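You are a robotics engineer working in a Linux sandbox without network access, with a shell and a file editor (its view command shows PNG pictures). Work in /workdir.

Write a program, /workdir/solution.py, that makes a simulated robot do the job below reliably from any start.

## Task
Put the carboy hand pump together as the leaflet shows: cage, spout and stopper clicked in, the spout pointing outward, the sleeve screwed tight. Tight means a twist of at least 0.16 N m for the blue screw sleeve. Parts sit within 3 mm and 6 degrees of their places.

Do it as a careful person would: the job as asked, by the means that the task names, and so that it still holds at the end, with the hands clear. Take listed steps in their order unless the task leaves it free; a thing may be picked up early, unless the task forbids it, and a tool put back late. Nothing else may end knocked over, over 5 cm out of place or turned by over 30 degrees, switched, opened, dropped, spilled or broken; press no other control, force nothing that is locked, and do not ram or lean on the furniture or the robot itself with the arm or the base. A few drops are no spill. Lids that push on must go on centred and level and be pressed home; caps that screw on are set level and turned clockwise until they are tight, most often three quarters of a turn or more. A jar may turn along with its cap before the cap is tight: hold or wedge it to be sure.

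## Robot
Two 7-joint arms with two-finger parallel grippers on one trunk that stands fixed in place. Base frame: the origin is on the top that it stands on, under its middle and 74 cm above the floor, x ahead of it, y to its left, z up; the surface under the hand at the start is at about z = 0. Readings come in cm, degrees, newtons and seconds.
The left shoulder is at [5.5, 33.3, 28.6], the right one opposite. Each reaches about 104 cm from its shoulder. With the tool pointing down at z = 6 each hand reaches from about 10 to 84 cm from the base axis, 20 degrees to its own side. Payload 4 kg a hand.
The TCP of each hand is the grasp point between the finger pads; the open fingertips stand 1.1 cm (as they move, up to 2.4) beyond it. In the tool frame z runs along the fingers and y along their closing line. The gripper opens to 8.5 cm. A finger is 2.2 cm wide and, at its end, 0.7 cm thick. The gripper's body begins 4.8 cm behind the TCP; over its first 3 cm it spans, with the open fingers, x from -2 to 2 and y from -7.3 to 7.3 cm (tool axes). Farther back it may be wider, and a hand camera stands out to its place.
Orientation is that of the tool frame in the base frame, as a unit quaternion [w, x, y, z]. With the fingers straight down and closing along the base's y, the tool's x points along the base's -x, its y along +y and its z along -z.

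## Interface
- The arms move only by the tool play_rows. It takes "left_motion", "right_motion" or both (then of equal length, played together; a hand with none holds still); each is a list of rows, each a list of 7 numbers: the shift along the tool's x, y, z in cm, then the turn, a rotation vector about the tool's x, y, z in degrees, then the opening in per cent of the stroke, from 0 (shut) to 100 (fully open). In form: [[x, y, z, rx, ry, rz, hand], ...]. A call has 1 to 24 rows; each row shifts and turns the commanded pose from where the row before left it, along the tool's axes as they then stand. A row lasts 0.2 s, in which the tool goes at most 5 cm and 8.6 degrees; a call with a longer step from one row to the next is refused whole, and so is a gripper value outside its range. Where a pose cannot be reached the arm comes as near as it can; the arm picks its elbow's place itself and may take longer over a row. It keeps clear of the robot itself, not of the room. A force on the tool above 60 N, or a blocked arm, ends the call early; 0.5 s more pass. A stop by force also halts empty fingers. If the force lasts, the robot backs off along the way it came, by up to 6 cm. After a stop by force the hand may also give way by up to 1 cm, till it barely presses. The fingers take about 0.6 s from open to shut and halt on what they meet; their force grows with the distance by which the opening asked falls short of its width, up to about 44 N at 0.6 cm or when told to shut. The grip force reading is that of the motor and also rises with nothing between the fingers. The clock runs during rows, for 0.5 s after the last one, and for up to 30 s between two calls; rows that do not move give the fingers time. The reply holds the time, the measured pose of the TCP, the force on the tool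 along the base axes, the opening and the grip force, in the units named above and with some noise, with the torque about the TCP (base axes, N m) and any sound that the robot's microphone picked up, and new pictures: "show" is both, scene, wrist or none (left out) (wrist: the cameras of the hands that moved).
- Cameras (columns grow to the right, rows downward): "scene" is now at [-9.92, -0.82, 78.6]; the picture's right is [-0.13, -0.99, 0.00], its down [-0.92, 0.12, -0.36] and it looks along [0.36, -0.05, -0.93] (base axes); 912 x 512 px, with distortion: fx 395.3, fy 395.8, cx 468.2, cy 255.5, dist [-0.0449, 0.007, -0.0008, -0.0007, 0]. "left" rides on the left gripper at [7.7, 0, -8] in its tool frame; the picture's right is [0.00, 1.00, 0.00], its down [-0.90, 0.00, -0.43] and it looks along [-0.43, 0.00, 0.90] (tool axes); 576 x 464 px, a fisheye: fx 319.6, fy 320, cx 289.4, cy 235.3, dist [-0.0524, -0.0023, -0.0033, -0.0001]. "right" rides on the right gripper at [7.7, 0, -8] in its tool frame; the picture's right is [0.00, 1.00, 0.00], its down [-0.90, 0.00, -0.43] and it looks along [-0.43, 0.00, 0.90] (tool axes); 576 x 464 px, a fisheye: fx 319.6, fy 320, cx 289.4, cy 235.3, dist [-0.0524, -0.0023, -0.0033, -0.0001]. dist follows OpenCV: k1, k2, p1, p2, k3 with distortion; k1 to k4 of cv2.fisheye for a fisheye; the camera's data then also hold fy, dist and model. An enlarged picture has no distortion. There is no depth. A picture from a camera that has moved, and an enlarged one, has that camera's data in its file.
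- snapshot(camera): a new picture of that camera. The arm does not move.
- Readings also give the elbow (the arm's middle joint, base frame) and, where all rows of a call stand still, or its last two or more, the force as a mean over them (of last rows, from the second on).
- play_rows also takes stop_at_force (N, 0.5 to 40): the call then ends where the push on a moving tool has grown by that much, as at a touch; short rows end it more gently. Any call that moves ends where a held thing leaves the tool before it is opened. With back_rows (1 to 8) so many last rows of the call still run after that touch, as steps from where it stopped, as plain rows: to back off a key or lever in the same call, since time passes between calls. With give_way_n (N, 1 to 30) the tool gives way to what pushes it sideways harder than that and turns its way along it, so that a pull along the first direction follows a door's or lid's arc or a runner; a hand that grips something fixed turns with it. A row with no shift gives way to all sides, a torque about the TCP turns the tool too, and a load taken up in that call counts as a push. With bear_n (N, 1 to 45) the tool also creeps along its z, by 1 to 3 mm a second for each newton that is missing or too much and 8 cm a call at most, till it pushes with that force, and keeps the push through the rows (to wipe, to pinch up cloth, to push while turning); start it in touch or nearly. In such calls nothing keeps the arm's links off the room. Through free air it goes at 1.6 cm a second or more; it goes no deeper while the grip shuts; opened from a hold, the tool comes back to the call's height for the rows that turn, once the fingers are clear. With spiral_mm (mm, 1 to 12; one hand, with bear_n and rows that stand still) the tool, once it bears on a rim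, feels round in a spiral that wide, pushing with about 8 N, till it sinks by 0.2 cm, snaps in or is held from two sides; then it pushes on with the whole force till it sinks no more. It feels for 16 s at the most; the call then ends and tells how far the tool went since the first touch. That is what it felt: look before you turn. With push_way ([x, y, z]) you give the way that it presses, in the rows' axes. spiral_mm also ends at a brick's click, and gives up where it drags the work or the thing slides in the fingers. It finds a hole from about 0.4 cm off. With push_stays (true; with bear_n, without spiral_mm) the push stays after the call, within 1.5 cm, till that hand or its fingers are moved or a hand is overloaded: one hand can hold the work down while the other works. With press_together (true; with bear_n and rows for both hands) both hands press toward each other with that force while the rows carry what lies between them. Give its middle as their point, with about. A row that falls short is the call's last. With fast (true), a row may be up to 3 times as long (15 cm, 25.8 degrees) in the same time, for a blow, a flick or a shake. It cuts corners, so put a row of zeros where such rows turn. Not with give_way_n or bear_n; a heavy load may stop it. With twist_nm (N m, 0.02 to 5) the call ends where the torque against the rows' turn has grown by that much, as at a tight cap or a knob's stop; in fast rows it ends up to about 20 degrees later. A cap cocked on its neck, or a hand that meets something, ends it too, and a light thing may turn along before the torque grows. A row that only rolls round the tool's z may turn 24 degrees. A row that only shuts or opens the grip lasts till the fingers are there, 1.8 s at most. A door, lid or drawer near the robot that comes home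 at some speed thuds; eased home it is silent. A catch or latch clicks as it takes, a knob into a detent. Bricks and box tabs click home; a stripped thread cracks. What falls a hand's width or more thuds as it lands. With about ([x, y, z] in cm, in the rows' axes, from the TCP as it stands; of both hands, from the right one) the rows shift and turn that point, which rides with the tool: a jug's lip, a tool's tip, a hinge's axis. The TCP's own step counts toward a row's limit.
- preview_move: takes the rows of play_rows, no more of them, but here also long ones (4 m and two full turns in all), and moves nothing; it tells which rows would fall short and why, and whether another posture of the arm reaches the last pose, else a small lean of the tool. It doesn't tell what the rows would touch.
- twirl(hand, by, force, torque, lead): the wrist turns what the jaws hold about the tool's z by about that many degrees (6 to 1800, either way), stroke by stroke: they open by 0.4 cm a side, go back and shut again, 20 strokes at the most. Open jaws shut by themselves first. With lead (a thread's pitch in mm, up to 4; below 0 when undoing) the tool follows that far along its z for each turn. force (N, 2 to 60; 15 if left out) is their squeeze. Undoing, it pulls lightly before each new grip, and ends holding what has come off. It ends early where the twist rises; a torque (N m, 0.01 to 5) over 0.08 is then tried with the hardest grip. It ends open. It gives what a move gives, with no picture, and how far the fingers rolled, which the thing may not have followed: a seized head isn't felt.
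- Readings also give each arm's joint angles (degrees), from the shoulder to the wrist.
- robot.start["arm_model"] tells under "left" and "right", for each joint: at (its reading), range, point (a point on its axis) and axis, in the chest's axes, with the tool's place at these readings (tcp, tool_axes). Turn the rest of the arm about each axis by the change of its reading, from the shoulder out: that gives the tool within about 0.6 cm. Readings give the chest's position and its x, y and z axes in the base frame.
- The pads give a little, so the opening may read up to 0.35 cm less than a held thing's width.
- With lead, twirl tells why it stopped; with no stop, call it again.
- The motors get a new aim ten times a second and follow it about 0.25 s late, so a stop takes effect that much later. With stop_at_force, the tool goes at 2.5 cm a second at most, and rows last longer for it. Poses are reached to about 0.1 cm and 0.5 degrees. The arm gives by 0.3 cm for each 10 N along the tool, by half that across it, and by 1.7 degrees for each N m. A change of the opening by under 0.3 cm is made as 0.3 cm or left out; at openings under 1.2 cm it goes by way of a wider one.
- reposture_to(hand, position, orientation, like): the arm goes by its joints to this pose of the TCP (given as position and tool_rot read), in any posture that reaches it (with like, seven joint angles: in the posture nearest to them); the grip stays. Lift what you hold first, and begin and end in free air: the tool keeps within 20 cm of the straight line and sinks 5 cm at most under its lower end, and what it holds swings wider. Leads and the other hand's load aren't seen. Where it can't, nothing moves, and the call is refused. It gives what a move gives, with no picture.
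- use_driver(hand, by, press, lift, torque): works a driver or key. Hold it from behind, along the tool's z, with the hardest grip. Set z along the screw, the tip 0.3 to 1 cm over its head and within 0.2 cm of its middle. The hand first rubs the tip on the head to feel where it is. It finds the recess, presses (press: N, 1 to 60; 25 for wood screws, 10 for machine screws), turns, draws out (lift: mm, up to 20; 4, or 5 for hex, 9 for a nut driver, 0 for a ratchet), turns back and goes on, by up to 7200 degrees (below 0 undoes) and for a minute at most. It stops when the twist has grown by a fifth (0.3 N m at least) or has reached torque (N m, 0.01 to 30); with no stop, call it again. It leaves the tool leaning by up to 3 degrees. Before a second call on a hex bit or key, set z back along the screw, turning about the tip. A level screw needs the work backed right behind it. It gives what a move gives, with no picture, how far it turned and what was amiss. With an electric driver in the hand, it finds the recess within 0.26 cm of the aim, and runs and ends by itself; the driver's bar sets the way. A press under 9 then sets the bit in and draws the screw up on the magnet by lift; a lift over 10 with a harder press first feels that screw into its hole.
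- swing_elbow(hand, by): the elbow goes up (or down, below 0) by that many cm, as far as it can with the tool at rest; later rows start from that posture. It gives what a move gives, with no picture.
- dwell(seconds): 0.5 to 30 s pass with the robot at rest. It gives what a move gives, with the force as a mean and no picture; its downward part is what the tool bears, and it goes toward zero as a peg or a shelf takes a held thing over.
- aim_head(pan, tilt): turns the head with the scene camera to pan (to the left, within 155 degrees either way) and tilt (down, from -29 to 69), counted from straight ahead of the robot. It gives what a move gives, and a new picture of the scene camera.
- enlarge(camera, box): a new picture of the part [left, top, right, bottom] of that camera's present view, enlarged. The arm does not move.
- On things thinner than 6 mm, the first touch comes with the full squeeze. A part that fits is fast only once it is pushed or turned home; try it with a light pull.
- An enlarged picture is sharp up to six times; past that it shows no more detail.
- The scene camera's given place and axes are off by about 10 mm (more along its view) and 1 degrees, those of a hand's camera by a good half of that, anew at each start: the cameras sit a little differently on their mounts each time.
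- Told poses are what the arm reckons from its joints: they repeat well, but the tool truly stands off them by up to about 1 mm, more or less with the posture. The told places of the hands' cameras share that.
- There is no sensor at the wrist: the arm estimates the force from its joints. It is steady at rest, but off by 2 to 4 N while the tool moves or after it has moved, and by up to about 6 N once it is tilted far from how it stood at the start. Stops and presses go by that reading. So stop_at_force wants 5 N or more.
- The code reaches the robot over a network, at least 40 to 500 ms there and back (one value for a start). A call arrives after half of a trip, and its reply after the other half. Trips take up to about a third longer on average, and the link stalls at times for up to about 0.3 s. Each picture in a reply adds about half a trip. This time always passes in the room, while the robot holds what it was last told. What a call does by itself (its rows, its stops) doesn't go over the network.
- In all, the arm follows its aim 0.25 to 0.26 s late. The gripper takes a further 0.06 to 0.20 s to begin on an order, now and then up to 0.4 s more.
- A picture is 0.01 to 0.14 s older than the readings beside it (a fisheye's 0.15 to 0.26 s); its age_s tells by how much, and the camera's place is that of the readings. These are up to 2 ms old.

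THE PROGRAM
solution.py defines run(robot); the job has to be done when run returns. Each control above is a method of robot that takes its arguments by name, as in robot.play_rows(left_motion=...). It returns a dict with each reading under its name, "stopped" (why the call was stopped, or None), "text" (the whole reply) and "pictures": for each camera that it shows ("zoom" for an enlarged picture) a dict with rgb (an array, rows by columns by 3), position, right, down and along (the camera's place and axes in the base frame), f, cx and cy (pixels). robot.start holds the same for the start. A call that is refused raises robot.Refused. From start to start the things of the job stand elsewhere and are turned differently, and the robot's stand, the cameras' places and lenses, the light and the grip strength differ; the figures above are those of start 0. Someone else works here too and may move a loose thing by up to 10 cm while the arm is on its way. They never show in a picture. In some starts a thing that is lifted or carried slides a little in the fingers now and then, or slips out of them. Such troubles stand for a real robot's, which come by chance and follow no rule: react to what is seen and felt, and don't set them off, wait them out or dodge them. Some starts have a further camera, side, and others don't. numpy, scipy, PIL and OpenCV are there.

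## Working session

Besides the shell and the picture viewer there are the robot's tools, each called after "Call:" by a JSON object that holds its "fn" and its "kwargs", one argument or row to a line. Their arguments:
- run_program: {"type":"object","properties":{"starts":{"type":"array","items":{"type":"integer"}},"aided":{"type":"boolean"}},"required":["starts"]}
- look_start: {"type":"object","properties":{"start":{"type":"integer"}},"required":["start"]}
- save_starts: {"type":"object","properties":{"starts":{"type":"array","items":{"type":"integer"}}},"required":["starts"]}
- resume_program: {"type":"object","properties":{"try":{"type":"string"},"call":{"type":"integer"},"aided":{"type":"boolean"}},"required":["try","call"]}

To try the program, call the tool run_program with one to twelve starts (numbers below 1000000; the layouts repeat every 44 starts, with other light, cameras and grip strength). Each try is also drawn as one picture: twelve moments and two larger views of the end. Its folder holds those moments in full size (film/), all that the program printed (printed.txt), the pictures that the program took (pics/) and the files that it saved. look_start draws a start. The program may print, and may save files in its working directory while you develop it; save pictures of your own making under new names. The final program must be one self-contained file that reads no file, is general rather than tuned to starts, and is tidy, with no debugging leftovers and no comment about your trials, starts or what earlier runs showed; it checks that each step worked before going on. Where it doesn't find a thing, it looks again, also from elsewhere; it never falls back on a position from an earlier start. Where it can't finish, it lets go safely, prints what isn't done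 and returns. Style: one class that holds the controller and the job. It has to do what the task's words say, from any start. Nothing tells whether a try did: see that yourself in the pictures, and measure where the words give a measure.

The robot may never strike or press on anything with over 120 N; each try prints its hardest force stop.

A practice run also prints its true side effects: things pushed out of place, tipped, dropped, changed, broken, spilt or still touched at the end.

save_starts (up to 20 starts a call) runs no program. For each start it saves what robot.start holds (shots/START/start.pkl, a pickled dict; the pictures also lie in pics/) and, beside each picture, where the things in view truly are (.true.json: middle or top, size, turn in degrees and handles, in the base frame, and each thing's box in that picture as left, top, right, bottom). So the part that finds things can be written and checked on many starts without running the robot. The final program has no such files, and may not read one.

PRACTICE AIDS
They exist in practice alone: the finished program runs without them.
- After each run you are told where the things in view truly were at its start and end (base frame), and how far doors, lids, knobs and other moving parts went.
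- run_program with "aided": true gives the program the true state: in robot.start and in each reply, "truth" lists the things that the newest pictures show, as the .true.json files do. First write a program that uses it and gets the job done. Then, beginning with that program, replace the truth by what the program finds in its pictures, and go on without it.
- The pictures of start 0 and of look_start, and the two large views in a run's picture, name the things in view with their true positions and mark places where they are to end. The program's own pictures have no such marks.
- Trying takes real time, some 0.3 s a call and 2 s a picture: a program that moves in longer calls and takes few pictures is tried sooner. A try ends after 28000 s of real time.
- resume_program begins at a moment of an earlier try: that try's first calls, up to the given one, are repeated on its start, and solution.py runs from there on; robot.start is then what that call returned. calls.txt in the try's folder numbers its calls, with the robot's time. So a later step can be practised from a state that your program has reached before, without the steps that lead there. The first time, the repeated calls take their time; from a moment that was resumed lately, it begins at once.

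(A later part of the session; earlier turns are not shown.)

```bash
cd /workdir && cat src/e_class.py
```

```text
class Setback(Exception):
    """A step did not work out as it should."""


class PumpFitter:
    """The controller of both arms, and the job."""

    def __init__(self, robot):
        self.robot, self.state = robot, robot.start
        self.arms = {hand: unfold_arm(self.state['arm_model'][hand], self.state['chest position']) for hand in OTHER}
        self.opening = {hand: STROKE for hand in OTHER}
        self.mount = {hand: np.zeros(6) for hand in OTHER}
        self.held = {hand: None for hand in OTHER}
        self.rest = {hand: self.best_posture(hand, shift(28, self.side(hand) * 33, 36) @ tool(self.side(hand) * 130))
                     for hand in OTHER}
        self.lens, self.gains = {}, {}
        self.poses, self.fitted, self.clicked = {}, {}, {}
        self.leaflet, self.trays, self.stand, self.top = None, [], None, None
        self.snaps, self.setbacks, self.tight = 0, 0, False

    # Readings and single calls

    def call(self, control, **arguments):
        try:
            reply = getattr(self.robot, control)(**arguments)
        except self.robot.Refused as refusal:
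            raise Setback(f'{control} was refused: {refusal}') from refusal
        if 'left_position' in reply:
            self.state = reply
        self.snaps += sum('snap' in line for line in reply['text'].split('\n') if line.startswith('heard'))
        return reply

    @staticmethod
    def side(hand):
        return 1 if hand == 'left' else -1

    def tcp(self, hand):
        w, x, y, z = self.state[f'{hand}_tool_rot']
        pose = shift(*self.state[f'{hand}_position'])
        pose[:3, :3] = Rotation.from_quat([x, y, z, w]).as_matrix()
        return pose

    def joints(self, hand):
        return np.array(self.state[f'{hand}_joint angles'])

    def width(self, hand):
        return self.state[f'{hand}_gripper_width']

    def force(self, hand):
        return np.array(self.state[f'{hand}_ft_force'])

    def play(self, hand, steps, **options):
        """Plays rows with the present opening; tells why they were stopped, if they were."""
        rows = [[*map(float, step), 100 * self.opening[hand] / STROKE] for step in steps]
        for first in range(0, len(rows), 24):
            stopped = self.call('play_rows', **{f'{hand}_motion': rows[first:first + 24]}, **options)['stopped']
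            if stopped:
                return stopped
        return None

    def set_jaws(self, hand, opening):
        self.opening[hand] = float(min(opening, STROKE))
        self.play(hand, np.zeros((2, 6)))

    def glide(self, hand, target, step=2., **options):
        """Takes the tool straight to the target."""
        way = inverse(self.tcp(hand)) @ target
        turn = Rotation.from_matrix(way[:3, :3]).as_rotvec(degrees=True)
        count = int(max(norm(way[:3, 3]) / step, norm(turn) / 6)) + 1
        return self.play(hand, [np.r_[way[:3, 3] @ spin(*turn * row / count)[:3, :3], turn] / count
                                for row in range(count)], **options)

    def ease(self, hand, target, step=.5):
        """Glides to a target that should be reached without touching anything."""
        if self.glide(hand, target, step, stop_at_force=9) or norm(difference(self.tcp(hand), target)[:3]) > .5:
            raise Setback(f'the {hand} hand did not get through')

    def rise(self, hand, height):
        self.glide(hand, raised(self.tcp(hand), height))

    def bear_down(self, hand, force, steps=np.zeros((5, 6)), **options):
        return self.play(hand, steps, bear_n=force, push_way=(-self.tcp(hand)[2, :3]).tolist(), **options)

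    # What stands in the way

    def floor(self, pose):
        """Height of the surface under a pose."""
        return TRAY_FLOOR * any((abs(carry(inverse(tray), pose[:3, 3])[:2]) < TRAY).all() for tray in self.trays)

    def pump(self):
        """The body and the parts fitted so far, in the body's frame."""
        return SHAPES['body'] + [solid for name, seat in self.fitted.items() for solid in placed(seat, SHAPES[name])]

    def fixtures(self):
        """The stands of the spout and the stopper."""
        return [] if self.stand is None else placed(self.stand, SPOUT_STAND)

    def solids(self, name):
        return self.pump() if name == 'body' else SHAPES[name]

    def surface(self, name, pose=None):
        """Points all over a loose part, or over the pump as far as it is built."""
        extra = [carry(seat, SKINS[each]) for each, seat in self.fitted.items() if name == 'body']
        return carry(self.poses[name] if pose is None else pose, np.vstack([SKINS[name], *extra]))

    def obstacles(self, without=(), **moved):
        """Everything but the arms, as spheres."""
        found = [limb(np.zeros(3), np.array([0, 0, 80]), 5)]
        found += [limb(arm.shoulder * [1, 1, 0], arm.shoulder, 5.5) for arm in self.arms.values()]
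        found += [spheres(self.surface(name, pose), .03)
                  for name, pose in {**self.poses, **moved}.items() if name not in without]
        found += [spheres(carry(tray, frame_points(TRAY[0] - .2, TRAY[1] - .2, 1.0)), .35) for tray in self.trays]
        if self.leaflet is not None:
            board = grid(0, np.arange(-20, 21, 2), np.arange(0, 27, 1.6))
            found.append(spheres(carry(self.leaflet, board + board[:, 2:] * [LEAFLET_SLOPE, 0, 0] + [.5, 0, 0]), 1.8))
        if self.stand is not None:
            found.append(spheres(skin(self.fixtures(), .35), .05))
        return np.vstack(found)

    def arm_at(self, hand, joints, width=STROKE, pose=None):
        """A whole arm in this posture, as spheres; pose is the exact place of its tool."""
        tcp, elbow = forward(self.arms[hand], joints)
        tcp = tcp if pose is None else pose
        return np.r_[arm_spheres(self.arms[hand], tcp, elbow) + [0, 0, 0, 1], gripper_spheres(tcp, width)]

    def arm_now(self, hand):
        return self.arm_at(hand, self.joints(hand), self.width(hand))

    def room(self, hand, tcp, elbow, width, obstacles):
        """The narrowest gap between this arm and the obstacles."""
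        floor = 28 if self.top is None else self.floor(tcp)
        links = sphere_gap(arm_spheres(self.arms[hand], tcp, elbow), obstacles[obstacles[:, 2] > 12])
        return min(gripper_gap(tcp, width, obstacles, floor), links - .5)

    # Moving through free air

    def best_posture(self, hand, pose):
        joints, strain = postures(self.arms[hand], [pose])
        return joints[0, strain[0].argmin()]

    def posture_near(self, hand, pose, like):
        """The posture for this pose that is nearest to the given one; None if it is out of reach."""
        joints, strain = postures(self.arms[hand], [pose])
        change = np.where(np.isfinite(strain[0]), norm(joints[0] - like, axis=1), np.inf)
        return joints[0, change.argmin()] if np.isfinite(change.min()) else None

    def stance(self, hand, poses, widths, obstacles, hover, along=False, roll=0, least=.1):
        """The best of these tool poses that the hand can go into from hover above; None if none will do.

        With along, it goes in along the tool's z instead; with roll, the wrist must be able to turn on by that much.
        """
        def back(pose, distance):
            return pose @ shift(z=-distance) if along else raised(pose, distance)

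        arm, best = self.arms[hand], None
        indices = [index for index, pose in enumerate(poses) if pose[2, 2] < -.42 and abs(pose[2, 1]) < .2]
        if not indices:
            return None
        joints, strain = postures(arm, [poses[index] for index in indices])
        above, strain_above = postures(arm, [back(poses[index], hover) for index in indices])
        costs = strain + strain_above / 2 + ramp(abs(above - joints).max(2), 20, 45) * 3
        costs[(abs(above - joints).max(2) > 45) | (abs(joints[..., 6] + roll * arm.signs[6]) > 166)] = np.inf
        for row in np.argsort(costs.min(1)):
            column, pose = costs[row].argmin(), poses[indices[row]]
            if costs[row, column] >= (best.cost if best else np.inf):
                break
            elbow, gap = forward(arm, joints[row, column])[1], np.inf
            others = [back(pose, hover / share) for share in (4, 2, 1)]
            others += [pose @ spin(z=angle) for angle in np.linspace(roll, 0, int(abs(roll) / 25 + .99), False)]
            for tcp, width in [(pose, width) for width in widths] + [(other, widths[0]) for other in others]:
                gap = min(gap, self.room(hand, tcp, elbow, width, obstacles))
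                if gap < least:
                    break
            cost = costs[row, column] + 1.5 * ramp(gap, least + .5, least)
            if gap >= least and (best is None or cost < best.cost):
                best = Record(cost=cost, index=indices[row], pose=pose, joints=joints[row, column],
                              hover=back(pose, hover), above=above[row, column])
        return best

    def gauge(self, hand):
        """A function that tells how much room the arm and its load would have in a posture."""
        obstacles = np.r_[self.obstacles(), self.arm_now(OTHER[hand])]
        load = self.held[hand] and carry(self.held[hand].pose, skin(SHAPES[self.held[hand].name], 1))

        def gap(joints):
            tcp, elbow = forward(self.arms[hand], joints)
            least = self.room(hand, tcp, elbow, self.width(hand), obstacles)
            if load is None:
                return least
            carried = spheres(carry(tcp, load), .2)
            near = norm(obstacles[:, :3] - carried[0, :3], axis=1) < 18
            return min(least, sphere_gap(carried, obstacles[near]), carried[:, 2].min() - TRAY_FLOOR)

        return gap

    def route(self, hand, goal):
        """Postures by way of which the arm gets to the goal posture in free air; None if there are none."""
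        arm, start, gap = self.arms[hand], self.joints(hand), self.gauge(hand)

        def free(first, second):
            count = int(np.abs(second - first) @ [1, 1, .8, .8, .5, .5, .2] / 2.5) + 2
            shares = np.random.default_rng(0).permutation(np.arange(1, count)) / count
            return all(gap(first + share * (second - first)) > wanted for share in shares)

        wanted = min(1.3, gap(start) - .2, gap(goal) - .2)
        ends = [forward(arm, joints)[0] for joints in (start, goal)]
        options = [[]]
        for height in (4, 8, 14, 22, 30):
            level = min(end[2, 3] for end in ends) + height
            options.append([self.posture_near(hand, raised(end, level - end[2, 3]), like)
                            for end, like in zip(ends, (start, goal)) if level > end[2, 3] + 1])
        options += [[*vias[:1], self.rest[hand], *vias[1:]] for vias in options[1:4]]
        scatter = np.random.default_rng(1).normal(size=(150, 7)) * [15, 15, 10, 20, 25, 25, 50]
        options += [[np.clip((start + goal) / 2 + offset, *(arm.limits + [8, -8]).T)] for offset in scatter]
        for vias in options:
            path = [start, *(via for via in vias if via is not None), goal]
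            if all(free(*leg) for leg in zip(path, path[1:])):
                return path
        return None

    def travel(self, hand, goal, pose=None):
        """Takes the arm to the goal posture in short hops; pose is the exact place of the tool there."""
        arm, path = self.arms[hand], self.route(hand, goal)
        if path is None:
            raise Setback(f'no free way for the {hand} arm')
        hops = []
        for first, second in zip(path, path[1:]):
            distance = norm(difference(forward(arm, first)[0], forward(arm, second)[0])[:3])
            count = int(max(distance / 16, (abs(second - first) / [30, 30, 40, 30, 50, 40, 70]).max())) + 1
            hops += list(np.linspace(first, second, count + 1)[1:])
        for joints in hops:
            target = pose if joints is hops[-1] and pose is not None else forward(arm, joints)[0]
            x, y, z, w = Rotation.from_matrix(target[:3, :3]).as_quat().tolist()
            reply = self.call('reposture_to', hand=hand, position=target[:3, 3].tolist(), orientation=[w, x, y, z],
                              like=joints.tolist())
            if reply['stopped']:
                raise Setback(f'the {hand} arm was stopped: {reply["stopped"]}')

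    def park(self, hand):
        if abs(self.joints(hand) - self.rest[hand]).max() > 12:
            self.travel(hand, self.rest[hand])

    def parked(self, hand):
        return self.arm_at(hand, self.rest[hand])

    # Seeing

    def view(self, hand, picture):
        told = shift(*picture['position'])
        told[:3, :3] = Rotation.from_matrix(np.transpose([picture[k] for k in ('right', 'down', 'along')])).as_matrix()
        if hand not in self.gains:
            self.gains[hand] = white_balance(picture['rgb'])
        return Record(rgb=np.float32(picture['rgb'] * self.gains[hand]), hand=hand, tcp=self.tcp(hand),
                      width=self.width(hand), told=told, eye=told @ nudge(np.eye(4), self.mount[hand]),
                      focal=np.array([picture['f'], picture.get('fy', picture['f'])]),
                      centre=np.array([picture['cx'], picture['cy']]), dist=picture.get('dist'))

    def snapshot(self, hand):
        view = self.lens[hand] = self.view(hand, self.call('snapshot', camera=hand)['pictures'][hand])
        lit = cv2.erode(np.uint8(cv2.blur(view.rgb.max(2), (5, 5)) > 14), np.ones((7, 7), np.uint8))
        view.valid = np.float32(lit * ~finger_mask(view))
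        view.maps = colour_maps(view)
        return view

    def zoom(self, hand, points, margin):
        """An enlarged view of these points, with a margin round them."""
        lens = self.lens[hand]
        eye = self.tcp(hand) @ inverse(lens.tcp) @ lens.told @ nudge(np.eye(4), self.mount[hand])
        size = np.array(lens.rgb.shape[1::-1])
        pixels = np.clip(project(lens, points, eye), 0, size)
        half = np.ptp(pixels, axis=0).max() / 2 + margin * lens.focal[0] / norm(points.mean(0) - eye[:3, 3])
        half = int(np.clip(half, 48, size.min() / 2 - 30))
        middle = np.int32(np.clip((pixels.min(0) + pixels.max(0)) / 2, half, size - half))
        reply = self.call('enlarge', camera=hand, box=[*(middle - half).tolist(), *(middle + half).tolist()])
        return self.view(hand, reply['pictures']['zoom'])

    def loads(self):
        """The solids of whatever the hands hold."""
        return [solid for hand, load in self.held.items() if load
                for solid in placed(self.tcp(hand) @ load.pose, SHAPES[load.name])]

    def recognise(self, view, name, guesses, reach, slack=None):
        """The best fit of the part near one of the guessed poses; None if the view does not show it."""
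        solids, maps, others = self.solids(name), colour_maps(view, 4), self.loads()
        others += self.fixtures() if name in ('spout', 'stopper') else []
        blind = .5 * np.float32(finger_mask(view, 4) | (silhouette(view, others, 4) > 0))
        evidence = [np.maximum(image, blind) for image in maps[PARTS[name].colour]]
        if name == 'body' and self.fitted:
            evidence = [np.max([image, *evidence, *maps['red'], *maps['pale']], 0) for image in maps['white']]
        matches = [match_colour(view, evidence, solids, guess, reach) for guess in guesses]
        fits = []
        for pose, _, _ in sorted(matches, key=lambda match: -match[1])[:4]:
            pose, area, share = match_colour(view, evidence, solids, pose, 1)
            if share < .15:
                continue
            turns = name in ('body', 'spout') or abs(pose[2, 2]) < .99
            lift = .05 if name in ('body', 'spout') else .12
            fit = fit_edges(view, solids, pose, slack or [1, 1, lift, .2, .2, 10 if turns else .1], others=others)
            fit.share, fit.merit = share, fit.score * (1 + share) * (.8 if lean_of(pose) > 135 else 1)
            if fit.quality > .5:
                fits.append(fit)
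        return max(fits, key=lambda fit: fit.merit, default=None)

    def guesses(self, name, place):
        """All the ways in which the part may rest with its middle at this place."""
        spot = shift(place[0], place[1])
        found = [raised(spot @ rest, self.floor(spot)) for rest in resting_poses(name)]
        if name == 'stopper' and self.stand is not None:
            ring = self.stand @ STOPPER_RING
            found += [ring] * int(norm(ring[:2, 3] - place[:2]) < 2.5)
        return found

    def look_at(self, hand, name, margin=1.5):
        """Looks at a part where it was last seen and notes its pose; tells how far off that is."""
        pose = self.poses[name]
        points = self.surface(name)
        view = self.zoom(hand, points, margin)
        fit = self.recognise(view, name, [pose], margin + 2)
        if fit is None or fit.quality < .72:
            again = self.recognise(view, name, self.guesses(name, points.mean(0)), margin + 4)
            fit = max(filter(None, (fit, again)), key=lambda each: each.merit, default=None)
        if fit:
            self.note_pose(name, fit.pose)
        else:
            del self.poses[name]
            self.search([self.snapshot(hand)], [name])
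        if name not in self.poses:
            raise Setback(f'the {name} is not where it was')
        return difference(pose, self.poses[name])

    def note_pose(self, name, pose):
        self.poses[name] = pose
        if name == 'spout' and lean_of(pose) < 10:
            self.stand = pose

    def find_furniture(self, views):
        """Finds the leaflet and the trays, and where the table is bare."""
        def evidence(images, height):
            return from_above(views, [2 * image - 1 for image in images], height)

        wood = [view.maps['wood'] for view in views]
        paper = [view.maps['neutral'] * ramp(view.maps['light'] / np.median(view.maps['light'][tone > .5]), 1.05, 1.3)
                 if (tone > .5).any() else tone for view, tone in zip(views, wood)]
        across, sides = np.arange(-20, 20.5), [-23, -22, 22, 23]
        pose, score = match_outline([(evidence(wood, 0), grid([-1, -2], across)),
                                     (evidence(paper, 1), grid(LEAFLET_SLOPE, across)),
                                     (evidence(paper, 4), grid(4 * LEAFLET_SLOPE, across)),
                                     (evidence(wood, 4), grid(4 * LEAFLET_SLOPE + np.arange(-1, 2), sides))],
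                                    range(0, 360, 3))
        self.leaflet = pose if score > .55 else self.leaflet
        if self.leaflet is not None:
            board = grid(0, np.linspace(-21.5, 21.5, 12), np.linspace(.3, 27, 8))
            board = carry(self.leaflet, board + board[:, 2:] * [LEAFLET_SLOPE, 0, 0])
            for view in views:
                cv2.fillConvexPoly(view.valid, cv2.convexHull(np.int32(project(view, board))), 0)
        inner, outer, self.trays = -evidence(wood, .8), evidence(wood, .8), []
        top = np.uint8(evidence(wood, 0) > .3)
        for _ in range(2):
            pose, score = match_outline(
                [(inner, np.vstack([frame_points(TRAY[0] - band, TRAY[1] - band) for band in (.5, 1.5)])),
                 (outer, np.vstack([frame_points(TRAY[0] + band, TRAY[1] + band) for band in (.5, 1.5)]))],
                range(0, 180, 2))
            if score > .4:
                self.trays.append(pose)
                within = (abs(carry(inverse(pose), TABLE)[..., :2]) < TRAY).all(2)
                inner[within], top[within] = -1, 1
        top = cv2.morphologyEx(top, cv2.MORPH_OPEN, np.ones((7, 7), np.uint8))
        self.top = cv2.morphologyEx(top, cv2.MORPH_CLOSE, np.ones((25, 25), np.uint8))

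    def on_table(self, place):
        cell = np.int32(2 * (place[:2] - TABLE[0, 0, :2]))
        return (cell >= 0).all() and (cell < self.top.shape).all() and self.top[tuple(cell)]

    def patches(self, view, colour):
        """The patches of this colour that the view shows on the table: their places and sizes."""
        found = []
        for image in view.maps[colour]:
            mask = cv2.morphologyEx(np.uint8(image > .5), cv2.MORPH_CLOSE, np.ones((3, 3), np.uint8))
            count, labels, boxes, middles = cv2.connectedComponentsWithStats(mask)
            for label in range(1, count):
                place = on_level(view, middles[label], 1.5 if colour == 'red' else 3.5)
                scale = norm(place - view.eye[:3, 3]) / view.focal[0]
                area, size = boxes[label, 4] * scale ** 2, boxes[label, 2:4].max() * scale
                if not (.7 if colour == 'red' else 3) < area < 130 or size > 18 or not self.on_table(place):
                    continue
                patch = labels == label
                near, far = (cv2.dilate(np.uint8(patch), np.ones((span, span), np.uint8)) for span in (3, 7))
                grey = view.maps['light'] * view.maps['neutral']
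                stands_out = colour != 'white' or grey[patch].mean() > 1.22 * np.percentile(grey[far > near], 70)
                if stands_out and view.valid[patch].mean() > .6 and area > size * .6 * (colour == 'white'):
                    found.append(Record(view=view, place=place, size=size))
        return found

    def search(self, views, names):
        """Looks for these parts among the coloured patches of the views, and notes those that it finds."""
        for colour in ('blue', 'pale', 'white', 'red'):
            wanted, found = [name for name in names if PARTS[name].colour == colour], []
            seen = [self.surface(name) for name in self.poses if name == 'body' or PARTS[name].colour == colour]
            for patch in sorted((patch for view in views if wanted for patch in self.patches(view, colour)),
                                key=lambda patch: norm(patch.place - patch.view.eye[:3, 3]) - patch.size):
                if any(norm(each - patch.place, axis=1).min() < min(2.2, 14 - patch.size) for each in seen):
                    continue
                close = self.zoom(patch.view.hand, patch.place[None], patch.size / 2 + 3)
                for name in wanted:
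                    fit = self.recognise(close, name, self.guesses(name, patch.place), 7)
                    if fit and fit.quality > .62 and fit.share > .3:
                        found.append((fit, name))
                        seen.append(self.surface(name, fit.pose))
            for fit, name in sorted(found, key=lambda entry: -entry[0].quality * (1 + entry[0].share)):
                points = self.surface(name, fit.pose)
                if name not in self.poses and all(cdist(points, self.surface(each)).min(1).mean() > 1
                                                  for each in self.poses):
                    self.note_pose(name, fit.pose)

    def go_and_look(self, hand, x, y, height=36):
        """Takes a hand to an overview with its camera aimed about at (x, y) and gives its picture."""
        poses = [shift(x, y, height) @ tool(heading) @ shift(6) for heading in range(0, 360, 15)]
        joints, strain = postures(self.arms[hand], poses)
        strain += np.array([abs(wrap(heading)) / 45 for heading in range(0, 360, 15)])[:, None]
        row, column = np.unravel_index(strain.argmin(), strain.shape)
        if not np.isfinite(strain[row, column]):
            raise Setback(f'the {hand} hand cannot look there')
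        self.travel(hand, joints[row, column], poses[row])
        return self.snapshot(hand)

    def survey(self, names):
        """Finds the furniture and these parts, from more places if need be."""
        for name in names:
            self.poses.pop(name, None)
        views = []
        for hand in sorted(OTHER, key=lambda hand: self.side(hand) * self.tcp(hand)[1, 3]):
            views.append(self.go_and_look(hand, 34, self.side(hand) * 19))
        self.find_furniture(views)
        self.search(views, names)
        for hand, x, y in (('right', 60, -8), ('left', 60, 12), ('right', 36, -40), ('left', 36, 40),
                           ('right', 28, -2), ('left', 28, 2), ('right', 60, -35), ('left', 60, 35)):
            missing = [name for name in names if name not in self.poses]
            if not missing and self.leaflet is not None:
                return
            try:
                self.park(OTHER[hand])
                views.append(self.go_and_look(hand, x, y))
            except Setback:
                continue
            self.find_furniture(views)
            self.search(views[-1:], missing)

    def calibrate(self, hand):
        """Works out how the hand's camera truly sits, from several views of the body."""
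        self.park(OTHER[hand])
        fits, headings, start = [], [], self.poses['body']
        obstacles = np.r_[self.obstacles(), self.parked(OTHER[hand])]
        for distance, pitch, aside in ((20, 0, 7), (12, 0, -5), (11, 0, 0), (12, -30, 0), (12, 25, 0)):
            options = [heading for heading in range(0, 360, 15)
                       if len(headings) != 2 or abs(wrap(heading - headings[1])) > 110]
            middle = shift(*self.poses['body'][:2, 3], 4)
            stance = self.stance(hand, [middle @ tool(heading, pitch) @ shift(0, aside, -distance)
                                        for heading in options], [STROKE], obstacles, 1, least=1.5)
            if stance is None:
                continue
            headings.append(options[stance.index])
            self.travel(hand, stance.joints, stance.pose)
            view = self.zoom(hand, self.surface('body'), 1.5)
            fit = self.recognise(view, 'body', [self.poses['body']], 4, slack=[1, 1, 1, 2, 2, 5])
            if fit is None or norm(difference(start, fit.pose)[:3]) > 3:
                raise Setback('the body is not where it was')
            fits.append(fit_edges(view, self.pump(), fit.pose, [1, 1, 1, 2, 2, 5], reach=.15))

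        def misses(unknown):
            mount, (x, y, yaw), wobble = unknown[:6], unknown[6:9], unknown[9:].reshape(-1, 3)
            found = [mount / .8, wobble[0] / .05, wobble[1:].ravel() / .05]
            for fit, offset in zip(fits, wobble[1:] + wobble[0]):
                points = carry(nudge(start, np.r_[offset + [x, y, 0], 0, 0, yaw]), fit.points)
                pixels = project(fit.view, points, fit.view.told @ nudge(np.eye(4), mount))
                found.append(((pixels - fit.pixels) * fit.across).sum(1) * fit.hit / 3)
            return np.concatenate(found)

        result = least_squares(misses, np.zeros(12 + 3 * len(fits)), loss='soft_l1')
        if len(fits) < 3 or np.sqrt(np.mean(result.fun ** 2)) > .3 or abs(result.x[9:]).max() > .3:
            raise Setback('the views of the body do not agree')
        self.mount[hand] = result.x[:6]
        self.poses['body'] = nudge(start, np.r_[result.x[6:8], 0, 0, 0, result.x[8]])
```

```bash
cd /workdir && head -c 29000 src/f_job.py
```

```text
    # Planning

    def picks(self, name, fitting=True):
        """The ways to take a part up, the best first. After setbacks their order is shaken up."""
        found, pose, luck = [], self.poses[name], np.random.default_rng(self.setbacks)
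        for hand in OTHER:
            obstacles = np.r_[self.obstacles([name]), self.parked(OTHER[hand])]
            for grip in grips(name, fitting):
                poses = [twin @ grip.pose for twin in twins(name, pose)]
                hover = max(4, self.surface(name)[:, 2].max() - max(each[2, 3] for each in poses) + 4.9)
                for spare in (1.3, .6):
                    stance = self.stance(hand, poses, [grip.width + spare, grip.width + .2], obstacles, hover)
                    if stance:
                        cost = grip.drawback + stance.cost + 2 * (1.3 - spare) + luck.random() * self.setbacks / 2
                        found.append(Record(cost=cost, hand=hand, grip=grip, stance=stance, opening=grip.width + spare))
                        break
        return sorted(found, key=lambda pick: pick.cost)

    def steadied(self, name):
        """Whether the work at this part's seat needs the other hand."""
        return name in ('spout', 'stopper') or name == 'sleeve' and name in self.fitted

    def workplace(self, hand, name, body):
        """The other hand's stance, if it is needed, and what is then in this hand's way; None if there is no room."""
        obstacles = self.obstacles([name], body=body)
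        if not self.steadied(name):
            return None, np.r_[obstacles, self.parked(OTHER[hand])]
        poses, width = steadying(name)
        column = limb(*carry(body, [(PARTS[name].seat[0, 3], 0, z) for z in (20, 40)]), 6.5)
        hold = self.stance(OTHER[hand], [body @ pose for pose in poses], [width + 1.6],
                           np.r_[obstacles, self.parked(hand), column], 6, along=True)
        return hold and (hold, np.r_[obstacles, self.arm_at(OTHER[hand], hold.joints, 3, hold.pose) + [0, 0, 0, .4]])

    def placing(self, hand, name, grip, body, obstacles):
        """The stance in which the hand has this grip on the part in its seat; None if there is none."""
        seats = twins(name, body @ self.fitted.get(name, PARTS[name].seat))
        return self.stance(hand, [seat @ grip.pose for seat in seats], [grip.width + .9, grip.width + .1], obstacles,
                           min(PARTS[name].entry + 3, 6 if name in self.fitted else np.inf), roll=grip.roll)

    def pump_goals(self, name):
        """Poses in which the pump may stand for the work on this part, each with the trouble of bringing it there."""
        body = self.poses['body']
        yield 0, body
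        if not self.steadied(name):
            return
        around, pump = self.obstacles(['body']), spheres(self.surface('body', np.eye(4))[::7], .3)
        around = around[(norm(around[:, :2] - body[:2, 3], axis=1) < 27) & (around[:, 2] < 20)]
        steps = [np.r_[x, y, 0, 0, 0, turn] for x, y, turn in grid([-8, -4, 0, 4], [-8, -4, 0, 4, 8], range(-165, 166, 15))]
        for trouble, step in sorted(((1 + abs(step[5]) / 180 + norm(step[:2]) / 3, step) for step in steps),
                                    key=lambda entry: entry[0])[1:]:
            if self.on_table(nudge(body, step)[:3, 3]) and all(
                    sphere_gap(np.c_[carry(nudge(body, step * share), pump[:, :3]), pump[:, 3]], around) > .5
                    for share in (1, .75, .5, .25)):
                yield trouble, nudge(body, step)

    def plan(self, name, options, reluctance=1):
        """The best of these hands and grips for work at the part's seat, and where the pump has to stand for it."""
        best = None
        for trouble, body in self.pump_goals(name) if options else ():
            if best and trouble * reluctance + options[0].cost >= best.cost:
                break
            for hand in OTHER:
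                own = [option for option in options if option.hand == hand]
                place = own and self.workplace(hand, name, body)
                for option in own if place else ():
                    cost = trouble * reluctance + option.cost + (place[0].cost if place[0] else 0)
                    if best and cost >= best.cost:
                        break
                    stance = self.placing(hand, name, option.grip, body, place[1])
                    if stance and (best is None or cost + stance.cost < best.cost):
                        best = Record(cost=cost + stance.cost, option=option, hand=hand, stance=stance, hold=place[0],
                                      body=body if trouble else None)
        return best

    def arrange(self, name, options):
        """Plans work at the part's seat and brings the pump to where that needs it; None if there is no way."""
        for reluctance in (1, 4, 10, 30):
            plan = self.plan(name, options(), reluctance)
            if plan is None or plan.body is None:
                return plan
            self.move_pump(plan.body)
        raise Setback('the pump does not come to stand right')

    def arrange_empty(self, name, some_grips):
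        """The plan for work on a part that is in its seat, with one of these grips."""
        options = sorted((Record(cost=grip.drawback, hand=hand, grip=grip) for grip in some_grips for hand in OTHER),
                         key=lambda option: option.cost)
        plan = self.arrange(name, lambda: options)
        if plan is None:
            raise Setback(f'no hand can get at the {name}')
        return plan

    def free_spots(self, name, near):
        """Resting poses for the part at free places, first the upright ones, those in a tray and the near ones."""
        if name == 'spout' and self.stand is not None:
            yield self.stand
        obstacles, size = self.obstacles([name]), np.ptp(SKINS[name], axis=0).max() / 2
        obstacles, spots = obstacles[obstacles[:, 2] < 12], []
        for place in sorted(grid(np.arange(18, 76, 2.), np.arange(-44, 45, 2.)),
                            key=lambda spot: norm(spot - near) - 50 * self.floor(shift(*spot))):
            gap = (norm(obstacles[:, :2] - place[:2], axis=1) - obstacles[:, 3]).min()
            if (gap > size + 3 and all(norm(place - spot) > 7 for spot in spots)
                    and all(self.on_table(place + offset) for offset in grid([-5, 5], [-5, 5]))):
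                spots.append(place)
        for place in spots[:10] if name != 'spout' else ():
            yield from (pose for pose in self.guesses(name, place) if lean_of(pose) < 1)
        for place in spots[:10]:
            yield from [pose for pose in self.guesses(name, place) if 60 < lean_of(pose) < 120][::2]

    def within_reach(self, name, pose):
        """Whether the part could be seated, or else stood upright, with one grip if it rested in this pose."""
        now, self.poses[name] = self.poses[name], pose
        picks = self.picks(name)
        plan, self.poses[name] = self.plan(name, picks), now
        return plan is not None or lean_of(pose) > 45 and any(lean_of(pick.grip.pose) > 130 for pick in picks)

    # Handling parts

    def pick(self, name, way):
        hand, grip, stance = way.hand, way.grip, way.stance
        self.park(OTHER[hand])
        self.set_jaws(hand, way.opening)
        self.travel(hand, stance.above, stance.hover)
        self.look_at(hand, name)
        twin = twins(name, self.poses[name])[stance.index]
        target, hover = twin @ grip.pose, stance.hover[2, 3] - stance.pose[2, 3]
        change = difference(stance.pose, target)
        if norm(change[:3]) > .6 or norm(change[3:]) > 8:
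            raise Setback(f'the {name} has moved')
        self.glide(hand, raised(target, hover))
        self.ease(hand, target)
        self.set_jaws(hand, 0)
        del self.poses[name]
        if abs(self.width(hand) - grip.width) > .35:
            raise Setback(f'the fingers missed the {name}')
        pose = inverse(self.tcp(hand)) @ twin
        pose[1, 3] = inverse(grip.pose)[1, 3]
        self.held[hand] = Record(name=name, pose=pose, width=grip.width)
        self.glide(hand, raised(self.tcp(hand), hover), 1)
        self.check_hold(hand)

    def see_load(self, hand):
        """Sees how the held part sits in the fingers; tells whether it is there."""
        load, tcp = self.held[hand], self.tcp(hand)
        pose = tcp @ load.pose
        fit = self.fit_held(self.zoom(hand, carry(pose, SKINS[load.name]), .9), load.name, pose)
        if fit:
            load.pose = inverse(tcp) @ fit.pose
        return fit is not None and abs(self.width(hand) - load.width) < .45

    def check_hold(self, hand):
        if not self.see_load(hand):
            raise Setback(f'the {self.held[hand].name} has slipped')

    def fit_held(self, view, name, pose):
        """The fit of a part between the fingers: as it was gripped or, if that does not match, slid or swung."""
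        best = fit_edges(view, SHAPES[name], pose, [.3, .1, .06, .3, 1, .3], view.tcp, reach=.15)
        pivot = view.tcp @ shift(z=fingertip(view.width) - .6)
        starts = [(0, 0, 0)] if best.quality > .85 else product((0, -.5, .5), (0, .5), (0, -15, 15))
        bar = best.score + .1 * abs(best.score) + .2
        for x, z, swing in starts:
            start = pivot @ shift(x, 0, z) @ spin(y=swing) @ inverse(pivot) @ pose
            fit = fit_edges(view, SHAPES[name], start, [.6, .1, .6, 1, 15, 2], view.tcp, reach=.3)
            if fit.score > bar:
                best, bar = fit, fit.score
        return best if best.quality > .5 else None

    def let_go(self, hand, height, along=False):
        """Opens the fingers a little and draws the hand back."""
        self.set_jaws(hand, self.width(hand) + 1)
        self.held[hand] = None
        self.glide(hand, self.tcp(hand) @ shift(z=-height) if along else raised(self.tcp(hand), height), 1.5)

    def put_down(self, hand, goal):
        """Sets the held part down in this resting pose, if the hand can; tells whether it did."""
        name, width = self.held[hand].name, self.width(hand)
        stance = self.stance(hand, [twin @ inverse(self.held[hand].pose) for twin in twins(name, goal)],
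                             [width + 1, width + .1], np.r_[self.obstacles(), self.parked(OTHER[hand])], 5)
        if stance is None:
            return False
        self.travel(hand, stance.above, stance.hover)
        seen = self.see_load(hand)
        target = twins(name, goal)[stance.index] @ inverse(self.held[hand].pose)
        self.glide(hand, raised(target, 2.5 if seen else 4))
        self.glide(hand, raised(target, -.05), .2, stop_at_force=6)
        self.let_go(hand, 7)
        self.poses[name] = goal
        self.look_at(hand, name)
        return True

    def relay(self, name):
        """Moves the part to a pose from which it can be seated, or at least turns it further upright."""
        lean, picks = lean_of(self.poses[name]), self.picks(name, False)
        clutter = {hand: np.r_[self.obstacles([name]), self.parked(OTHER[hand])] for hand in OTHER}
        for goal in self.free_spots(name, self.poses[name][:3, 3]) if picks else ():
            way = next((pick for pick in picks if self.stance(
                pick.hand, [twin @ pick.grip.pose for twin in twins(name, goal)], [pick.grip.width + 1],
                clutter[pick.hand], 5, least=.15)), None)
            if way and (lean_of(goal) < lean - 45 or self.within_reach(name, goal)):
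                self.pick(name, way)
                if not self.put_down(way.hand, goal):
                    raise Setback(f'the {name} cannot be set down as planned')
                return
        raise Setback(f'there is no way to take the {name}')

    def approach_pump(self, hand, stance):
        """Takes a hand to where it can go into this stance, and makes sure that the pump still stands there."""
        self.travel(hand, stance.above, stance.hover)
        before = self.poses['body']
        change = self.look_at(hand, 'body')
        if norm(change[:3]) > 1 or abs(change[5]) > 10:
            raise Setback('the body has moved')
        return self.poses['body'] @ inverse(before) @ stance.pose

    def steady(self, hand, name, stance):
        """Pinches the pump so that it stays put while the other hand works."""
        poses, width = steadying(name)
        self.set_jaws(hand, width + 1.6)
        self.approach_pump(hand, stance)
        target = self.poses['body'] @ poses[stance.index]
        self.glide(hand, target @ shift(z=-5))
        self.ease(hand, target)
        self.set_jaws(hand, 0)
        if abs(self.width(hand) - width) > .35:
            raise Setback('the steadying hand missed its hold')

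    def take_stand(self, name, plan, opening):
        """Brings both hands to where the plan for a seated part has them; gives the working hand's target."""
        before = self.poses['body']
        if plan.hold:
            self.park(plan.hand)
            self.steady(OTHER[plan.hand], name, plan.hold)
        else:
            self.park(OTHER[plan.hand])
        self.set_jaws(plan.hand, opening)
        self.approach_pump(plan.hand, plan.stance)
        return self.poses['body'] @ inverse(before) @ plan.stance.pose

    def press(self, hand, limit):
        """Pushes down harder and harder till something snaps in; tells whether it did."""
        snaps = self.snaps
        for force in range(12, limit + 1, 6):
            self.bear_down(hand, force)
            if self.snaps > snaps:
                break
        self.rise(hand, .03 * force)
        return self.snaps > snaps

    def press_with_tips(self, name):
        """Presses a part home with shut fingertips; tells whether it snapped in."""
        plan = self.arrange_empty(name, presses(name))
        hand, target = plan.hand, self.take_stand(name, plan, 5)
        self.set_jaws(hand, 0)
        self.glide(hand, raised(target, .8))
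        snaps = self.snaps
        self.glide(hand, raised(target, -1), .2, stop_at_force=6)
        self.press(hand, 48)
        self.rise(hand, 5)
        self.set_jaws(hand, 5)
        if plan.hold:
            self.let_go(OTHER[hand], 6, along=True)
        return self.snaps > snaps

    def carry_to_pump(self, hand):
        """Brings the held part above its seat; gives the stance, and that of the other hand if it is needed."""
        load = self.held[hand]
        for _ in range(3):
            place = self.workplace(hand, load.name, self.poses['body'])
            stance = place and self.placing(hand, load.name, grip_at(inverse(load.pose), load.width),
                                            self.poses['body'], place[1])
            if stance is None:
                break
            self.travel(hand, stance.above, stance.hover)
            change = self.look_at(hand, 'body')
            if norm(change[:3]) < .8 and abs(change[5]) < 8:
                return stance, place[0]
        raise Setback(f'the {load.name} cannot be brought to its seat')

    def peek(self, hand):
        """Looks at the pump from a little to the side, so that no part of it hides behind another."""
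        here, gap = self.tcp(hand), self.gauge(hand)
        sides = [(gap(joints), side) for side in (3.5, -3.5)
                 for joints in [self.posture_near(hand, here @ shift(y=side), self.joints(hand))] if joints is not None]
        room, side = max(sides, default=(0, 0))
        if room > .8:
            self.glide(hand, here @ shift(y=side))
        change = self.look_at(hand, 'body')
        if norm(change[:3]) > 1.2 or abs(change[5]) > 12:
            raise Setback('the body has moved')

    def insert(self, hand, stance):
        """Lines the held part up with its seat by sight and lowers it in, feeling for the hole if it catches."""
        load = self.held[hand]
        spec = PARTS[load.name]
        for attempt in range(3):
            self.peek(hand)
            seat = twins(load.name, self.poses['body'] @ spec.seat)[stance.index]
            self.glide(hand, raised(seat @ inverse(load.pose), spec.entry + 2.5))
            self.check_hold(hand)
            target = seat @ inverse(load.pose)
            self.glide(hand, raised(target, spec.entry + 1.2), .7)
            self.glide(hand, raised(target, spec.entry + .3), .7)
            touched = self.glide(hand, raised(target, -.5), .15, stop_at_force=6)
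            if attempt and self.tcp(hand)[2, 3] - target[2, 3] > spec.slack:
                self.bear_down(hand, 9, np.zeros((2, 6)), spiral_mm=2 + attempt)
            if touched and self.tcp(hand)[2, 3] - target[2, 3] < spec.slack and self.width(hand) > load.width - .45:
                return
            self.glide(hand, raised(target, spec.entry + 3), .5)
        raise Setback(f'the {load.name} does not go in')

    def inspect(self, hand, name):
        """The fit of a part on the pump; its error tells how far it is from where it should be, in the body's axes."""
        self.peek(hand)
        body = self.poses['body']
        seat = body @ self.fitted[name]
        view = self.zoom(hand, carry(seat, SKINS[name]), 1.2)
        others = [solid for each, pose in {'body': np.eye(4), **self.fitted}.items() if each != name
                  for solid in placed(body @ pose, SHAPES[each])]
        slack = [.05, .05, .5, 2, 2, 10 if name == 'spout' else .1]
        fit = max((fit_edges(view, SHAPES[name], raised(seat, height), slack, others=others)
                   for height in (0, .35, .7)), key=lambda each: each.quality)
        fit.share = colour_share(view, name, fit.pose, others)
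        fit.error = difference(self.fitted[name], inverse(body) @ fit.pose)
        return fit

    def confirm(self, hand, name):
        """Makes sure that a part is seen in its seat. One that sits askew or lies elsewhere counts as loose again."""
        fit = self.inspect(hand, name)
        askew = fit.error[2] > PARTS[name].slack + .15 or norm(fit.error[3:5]) > 6
        if self.clicked[name] or fit.share > .4 and not (askew and fit.quality > .7):
            return
        if fit.share > .4:
            self.poses[name] = fit.pose
        else:
            self.survey([name])
        if name in self.poses:
            del self.fitted[name]
            raise Setback(f'the {name} is not in its seat')

    # Turning the sleeve and the pump

    def close_on_sleeve(self, hand):
        self.set_jaws(hand, 0)
        if abs(self.width(hand) - PARTS['sleeve'].width) > .35:
            raise Setback('the fingers missed the sleeve')

    def take_sleeve(self, angle):
        """Grips the sleeve so as to roll it clockwise by this angle or a part of it; gives the hand and that roll."""
        pump = spheres(self.surface('body'), .03)
        poses = [twin @ SLEEVE_GRIP.pose for twin in twins('sleeve', self.poses['body'] @ self.fitted['sleeve'])]
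        poses = [pose for pose in poses if gripper_gap(pose, 7.6, pump, 0) > .5]
        for roll in angle * np.array([1, .6, .3]):
            options = [(stance.cost + norm(self.tcp(hand)[:3, 3] - stance.pose[:3, 3]) / 40, hand, stance)
                       for hand in OTHER
                       for stance in [self.stance(hand, poses, [7.6], np.r_[self.obstacles(['body']),
                                                  self.parked(OTHER[hand])], 6, roll=roll, least=.5)] if stance]
            if options:
                _, hand, stance = min(options, key=lambda option: option[0])
                self.park(OTHER[hand])
                self.set_jaws(hand, 7.6)
                target = self.approach_pump(hand, stance)
                self.glide(hand, raised(target, 5))
                self.ease(hand, target)
                self.close_on_sleeve(hand)
                return hand, roll
        raise Setback('no hand can turn the sleeve')

    @staticmethod
    def rolls(angle, step=20):
        """Rows that roll the tool by this angle: clockwise from above, when it points down."""
        count = int(abs(angle) / step) + 1
        return np.tile([0, 0, 0, 0, 0, angle / count], (count, 1))

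    def run_down(self, angle):
        """Notes that the sleeve went on by this angle."""
        self.fitted['sleeve'] = shift(z=max(SLEEVE_HOME, self.fitted['sleeve'][2, 3] - angle / 360 * THREAD_PITCH))

    def run_sleeve(self):
        """One long stroke of the sleeve with one hand; tells whether the body has begun to turn along."""
        hand, roll = self.take_sleeve(270)
        self.bear_down(hand, 7, self.rolls(roll))
        self.let_go(hand, 6)
        followed = wrap(-self.look_at(hand, 'body')[5] - roll / 2) + roll / 2
        self.run_down(roll - followed)
        return followed > 20 and self.fitted['sleeve'][2, 3] < SLEEVE_HOME + .5

    def move_pump(self, goal):
        """Lifts the pump a little by its sleeve and sets it down in this pose."""
        for _ in range(6):
            step = difference(self.poses['body'], goal)
            if norm(step[:3]) < .8 and abs(step[5]) < 5:
                return
            hand, roll = self.take_sleeve(-np.clip(step[5], -170, 170))
            step = np.r_[step[:2], 0, 0, 0, -roll]
            target = nudge(self.tcp(hand), step)
            self.rise(hand, .6)
            self.glide(hand, raised(target, .6), 1)
            self.glide(hand, target, .2, stop_at_force=6)
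            self.poses['body'] = nudge(self.poses['body'], step)
            self.let_go(hand, 6)
            self.look_at(hand, 'body')
        raise Setback('the pump does not come along')

    def wind_up(self, hand):
        """One stroke against the steadying hand, which gauges the twist; tells whether the sleeve came tight."""
        other, loads, turned = OTHER[hand], [], 0
        across = self.poses['body'][:3, 1]
        self.close_on_sleeve(hand)
        self.rise(hand, -.12)
        idle = self.force(other) @ across
        while turned < TIGHTENING_STROKE:
            step = 8 if loads and loads[-1] < 1.5 else 3
            self.play(hand, self.rolls(step))
            turned += step
            loads.append(self.force(other) @ across - idle)
            if loads[-1] > TIGHT_PUSH:
                break
        self.set_jaws(hand, 7.6)
        self.run_down(turned)
        if loads[-1] <= TIGHT_PUSH:
            self.play(hand, self.rolls(-turned))
            self.rise(hand, .12)
        return loads[-1] > TIGHT_PUSH

    def screw_sleeve(self):
        """Runs the sleeve down till the body turns along, then tightens it against the other hand."""
        any(self.run_sleeve() for _ in range(8))
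        plan = self.arrange_empty('sleeve', [SLEEVE_GRIP])
        hand, target = plan.hand, self.take_stand('sleeve', plan, 7.6)
        self.glide(hand, raised(target, 5))
        self.ease(hand, target)
        tight = any(self.wind_up(hand) for _ in range(40))
        self.rise(hand, 6)
        self.let_go(OTHER[hand], 6, along=True)
        self.fitted['sleeve'] = shift(z=SLEEVE_HOME)
        if not tight or self.inspect(hand, 'sleeve').error[2] > .3:
            raise Setback('the sleeve does not screw home')
        self.tight = True

    # The job

    def fetch(self, name):
        """Takes the part up in a grip that it can be seated with; gives the hand."""
        for _ in range(4):
            plan = self.arrange(name, lambda: self.picks(name))
            if plan:
                self.pick(name, plan.option)
                return plan.hand
            self.relay(name)
        raise Setback(f'the {name} cannot be taken up')

    def fit(self, name):
        """Takes a part to its seat and leaves it there."""
        spec, hand = PARTS[name], self.fetch(name)
        stance, hold = self.carry_to_pump(hand)
        if hold:
            self.steady(OTHER[hand], name, hold)
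        snaps = self.snaps
        self.insert(hand, stance)
        if hold and self.snaps == snaps and lean_of(self.tcp(hand)) > 145:
            self.press(hand, 36)
        self.let_go(hand, max(4, np.ptp(SKINS[name][:, 2]) - spec.heights[0] + 2))
        self.fitted[name] = spec.seat
        self.clicked[name] = self.snaps > snaps
        if hold:
            self.let_go(OTHER[hand], 6, along=True)
        self.confirm(hand, name)

    def find_missing(self, doubted=()):
        """Looks for all loose parts whose places are not known, or are in doubt."""
        known = {*self.poses, *self.fitted, *(load.name for load in self.held.values() if load)}
        missing = [name for name in PARTS if name not in known or name in doubted]
        if missing:
            self.survey(missing)

    def step(self, name):
        """Does what is still to do for one part."""
        self.find_missing([each for each in ORDER if each not in self.fitted] if self.setbacks in (2, 5) else [])
        if 'body' not in self.poses or name not in self.poses and name not in self.fitted:
            raise Setback('it or the body is not to be seen')
        if name not in self.fitted:
            self.fit(name)
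        if name == 'sleeve':
            self.screw_sleeve()
        if PARTS[name].clicks and not self.clicked[name]:
            self.clicked[name] = self.press_with_tips(name)
            if not self.clicked[name]:
                raise Setback('it does not click in')

    def free_hands(self):
        """Sets down whatever the hands hold, opens them and lifts them clear."""
        for hand in sorted(OTHER, key=lambda each: self.held[each] is not None):
            load = self.held[hand]
            if load and self.width(hand) > .5:
                self.rise(hand, max(0, 15 - carry(self.tcp(hand) @ load.pose, SKINS[load.name])[:, 2].min()))
                place = self.tcp(hand)[:3, 3] * [1, 1, 0]
                self.find_missing()
                self.park(OTHER[hand])
                if not any(self.put_down(hand, goal) for goal in self.free_spots(load.name, place)):
                    self.glide(hand, raised(self.tcp(hand), 3 - self.tcp(hand)[2, 3]), .4, stop_at_force=6)
                    self.let_go(hand, 14)
            elif self.tcp(hand)[2, 3] < 17:
                self.set_jaws(hand, max(self.opening[hand], self.width(hand) + 1))
                self.glide(hand, self.tcp(hand) @ shift(z=-3), 1, stop_at_force=15)
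                self.rise(hand, max(0, 17 - self.tcp(hand)[2, 3]))
            self.held[hand] = None
            self.set_jaws(hand, max(self.opening[hand], 4))

    def persist(self, what, action, tries):
        """Does the action, starting afresh after each setback; tells whether it got done."""
        for self.setbacks in range(tries):
            try:
                action()
                return True
            except Setback as trouble:
                print(f'{what}: {trouble}')
            try:
                self.free_hands()
            except Setback as trouble:
                print(f'{what}: {trouble}')
        return False

    def get_ready(self):
        """Lifts the hands over the leaflet, finds the body and calibrates both cameras on it."""
        for hand in OTHER:
            if self.top is None:
                self.rise(hand, max(0, 35 - self.tcp(hand)[2, 3]))
        self.survey(['body'])
        if 'body' not in self.poses or self.leaflet is None:
            raise Setback('the body or the leaflet is not to be seen')
        for hand in OTHER:
            if not self.mount[hand].any():
                self.calibrate(hand)

    def work(self):
        todo = list(ORDER)
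        if self.persist('looking round', self.get_ready, 4):
            while todo and self.persist(todo[0], lambda: self.step(todo[0]), 8):
                todo.pop(0)
        self.persist('drawing back', lambda: [self.park(hand) for hand in OTHER], 2)
        print(f'Not done: {", ".join(todo)}.' if todo else 'The pump is put together.')


def run(robot):
    PumpFitter(robot).work()
```

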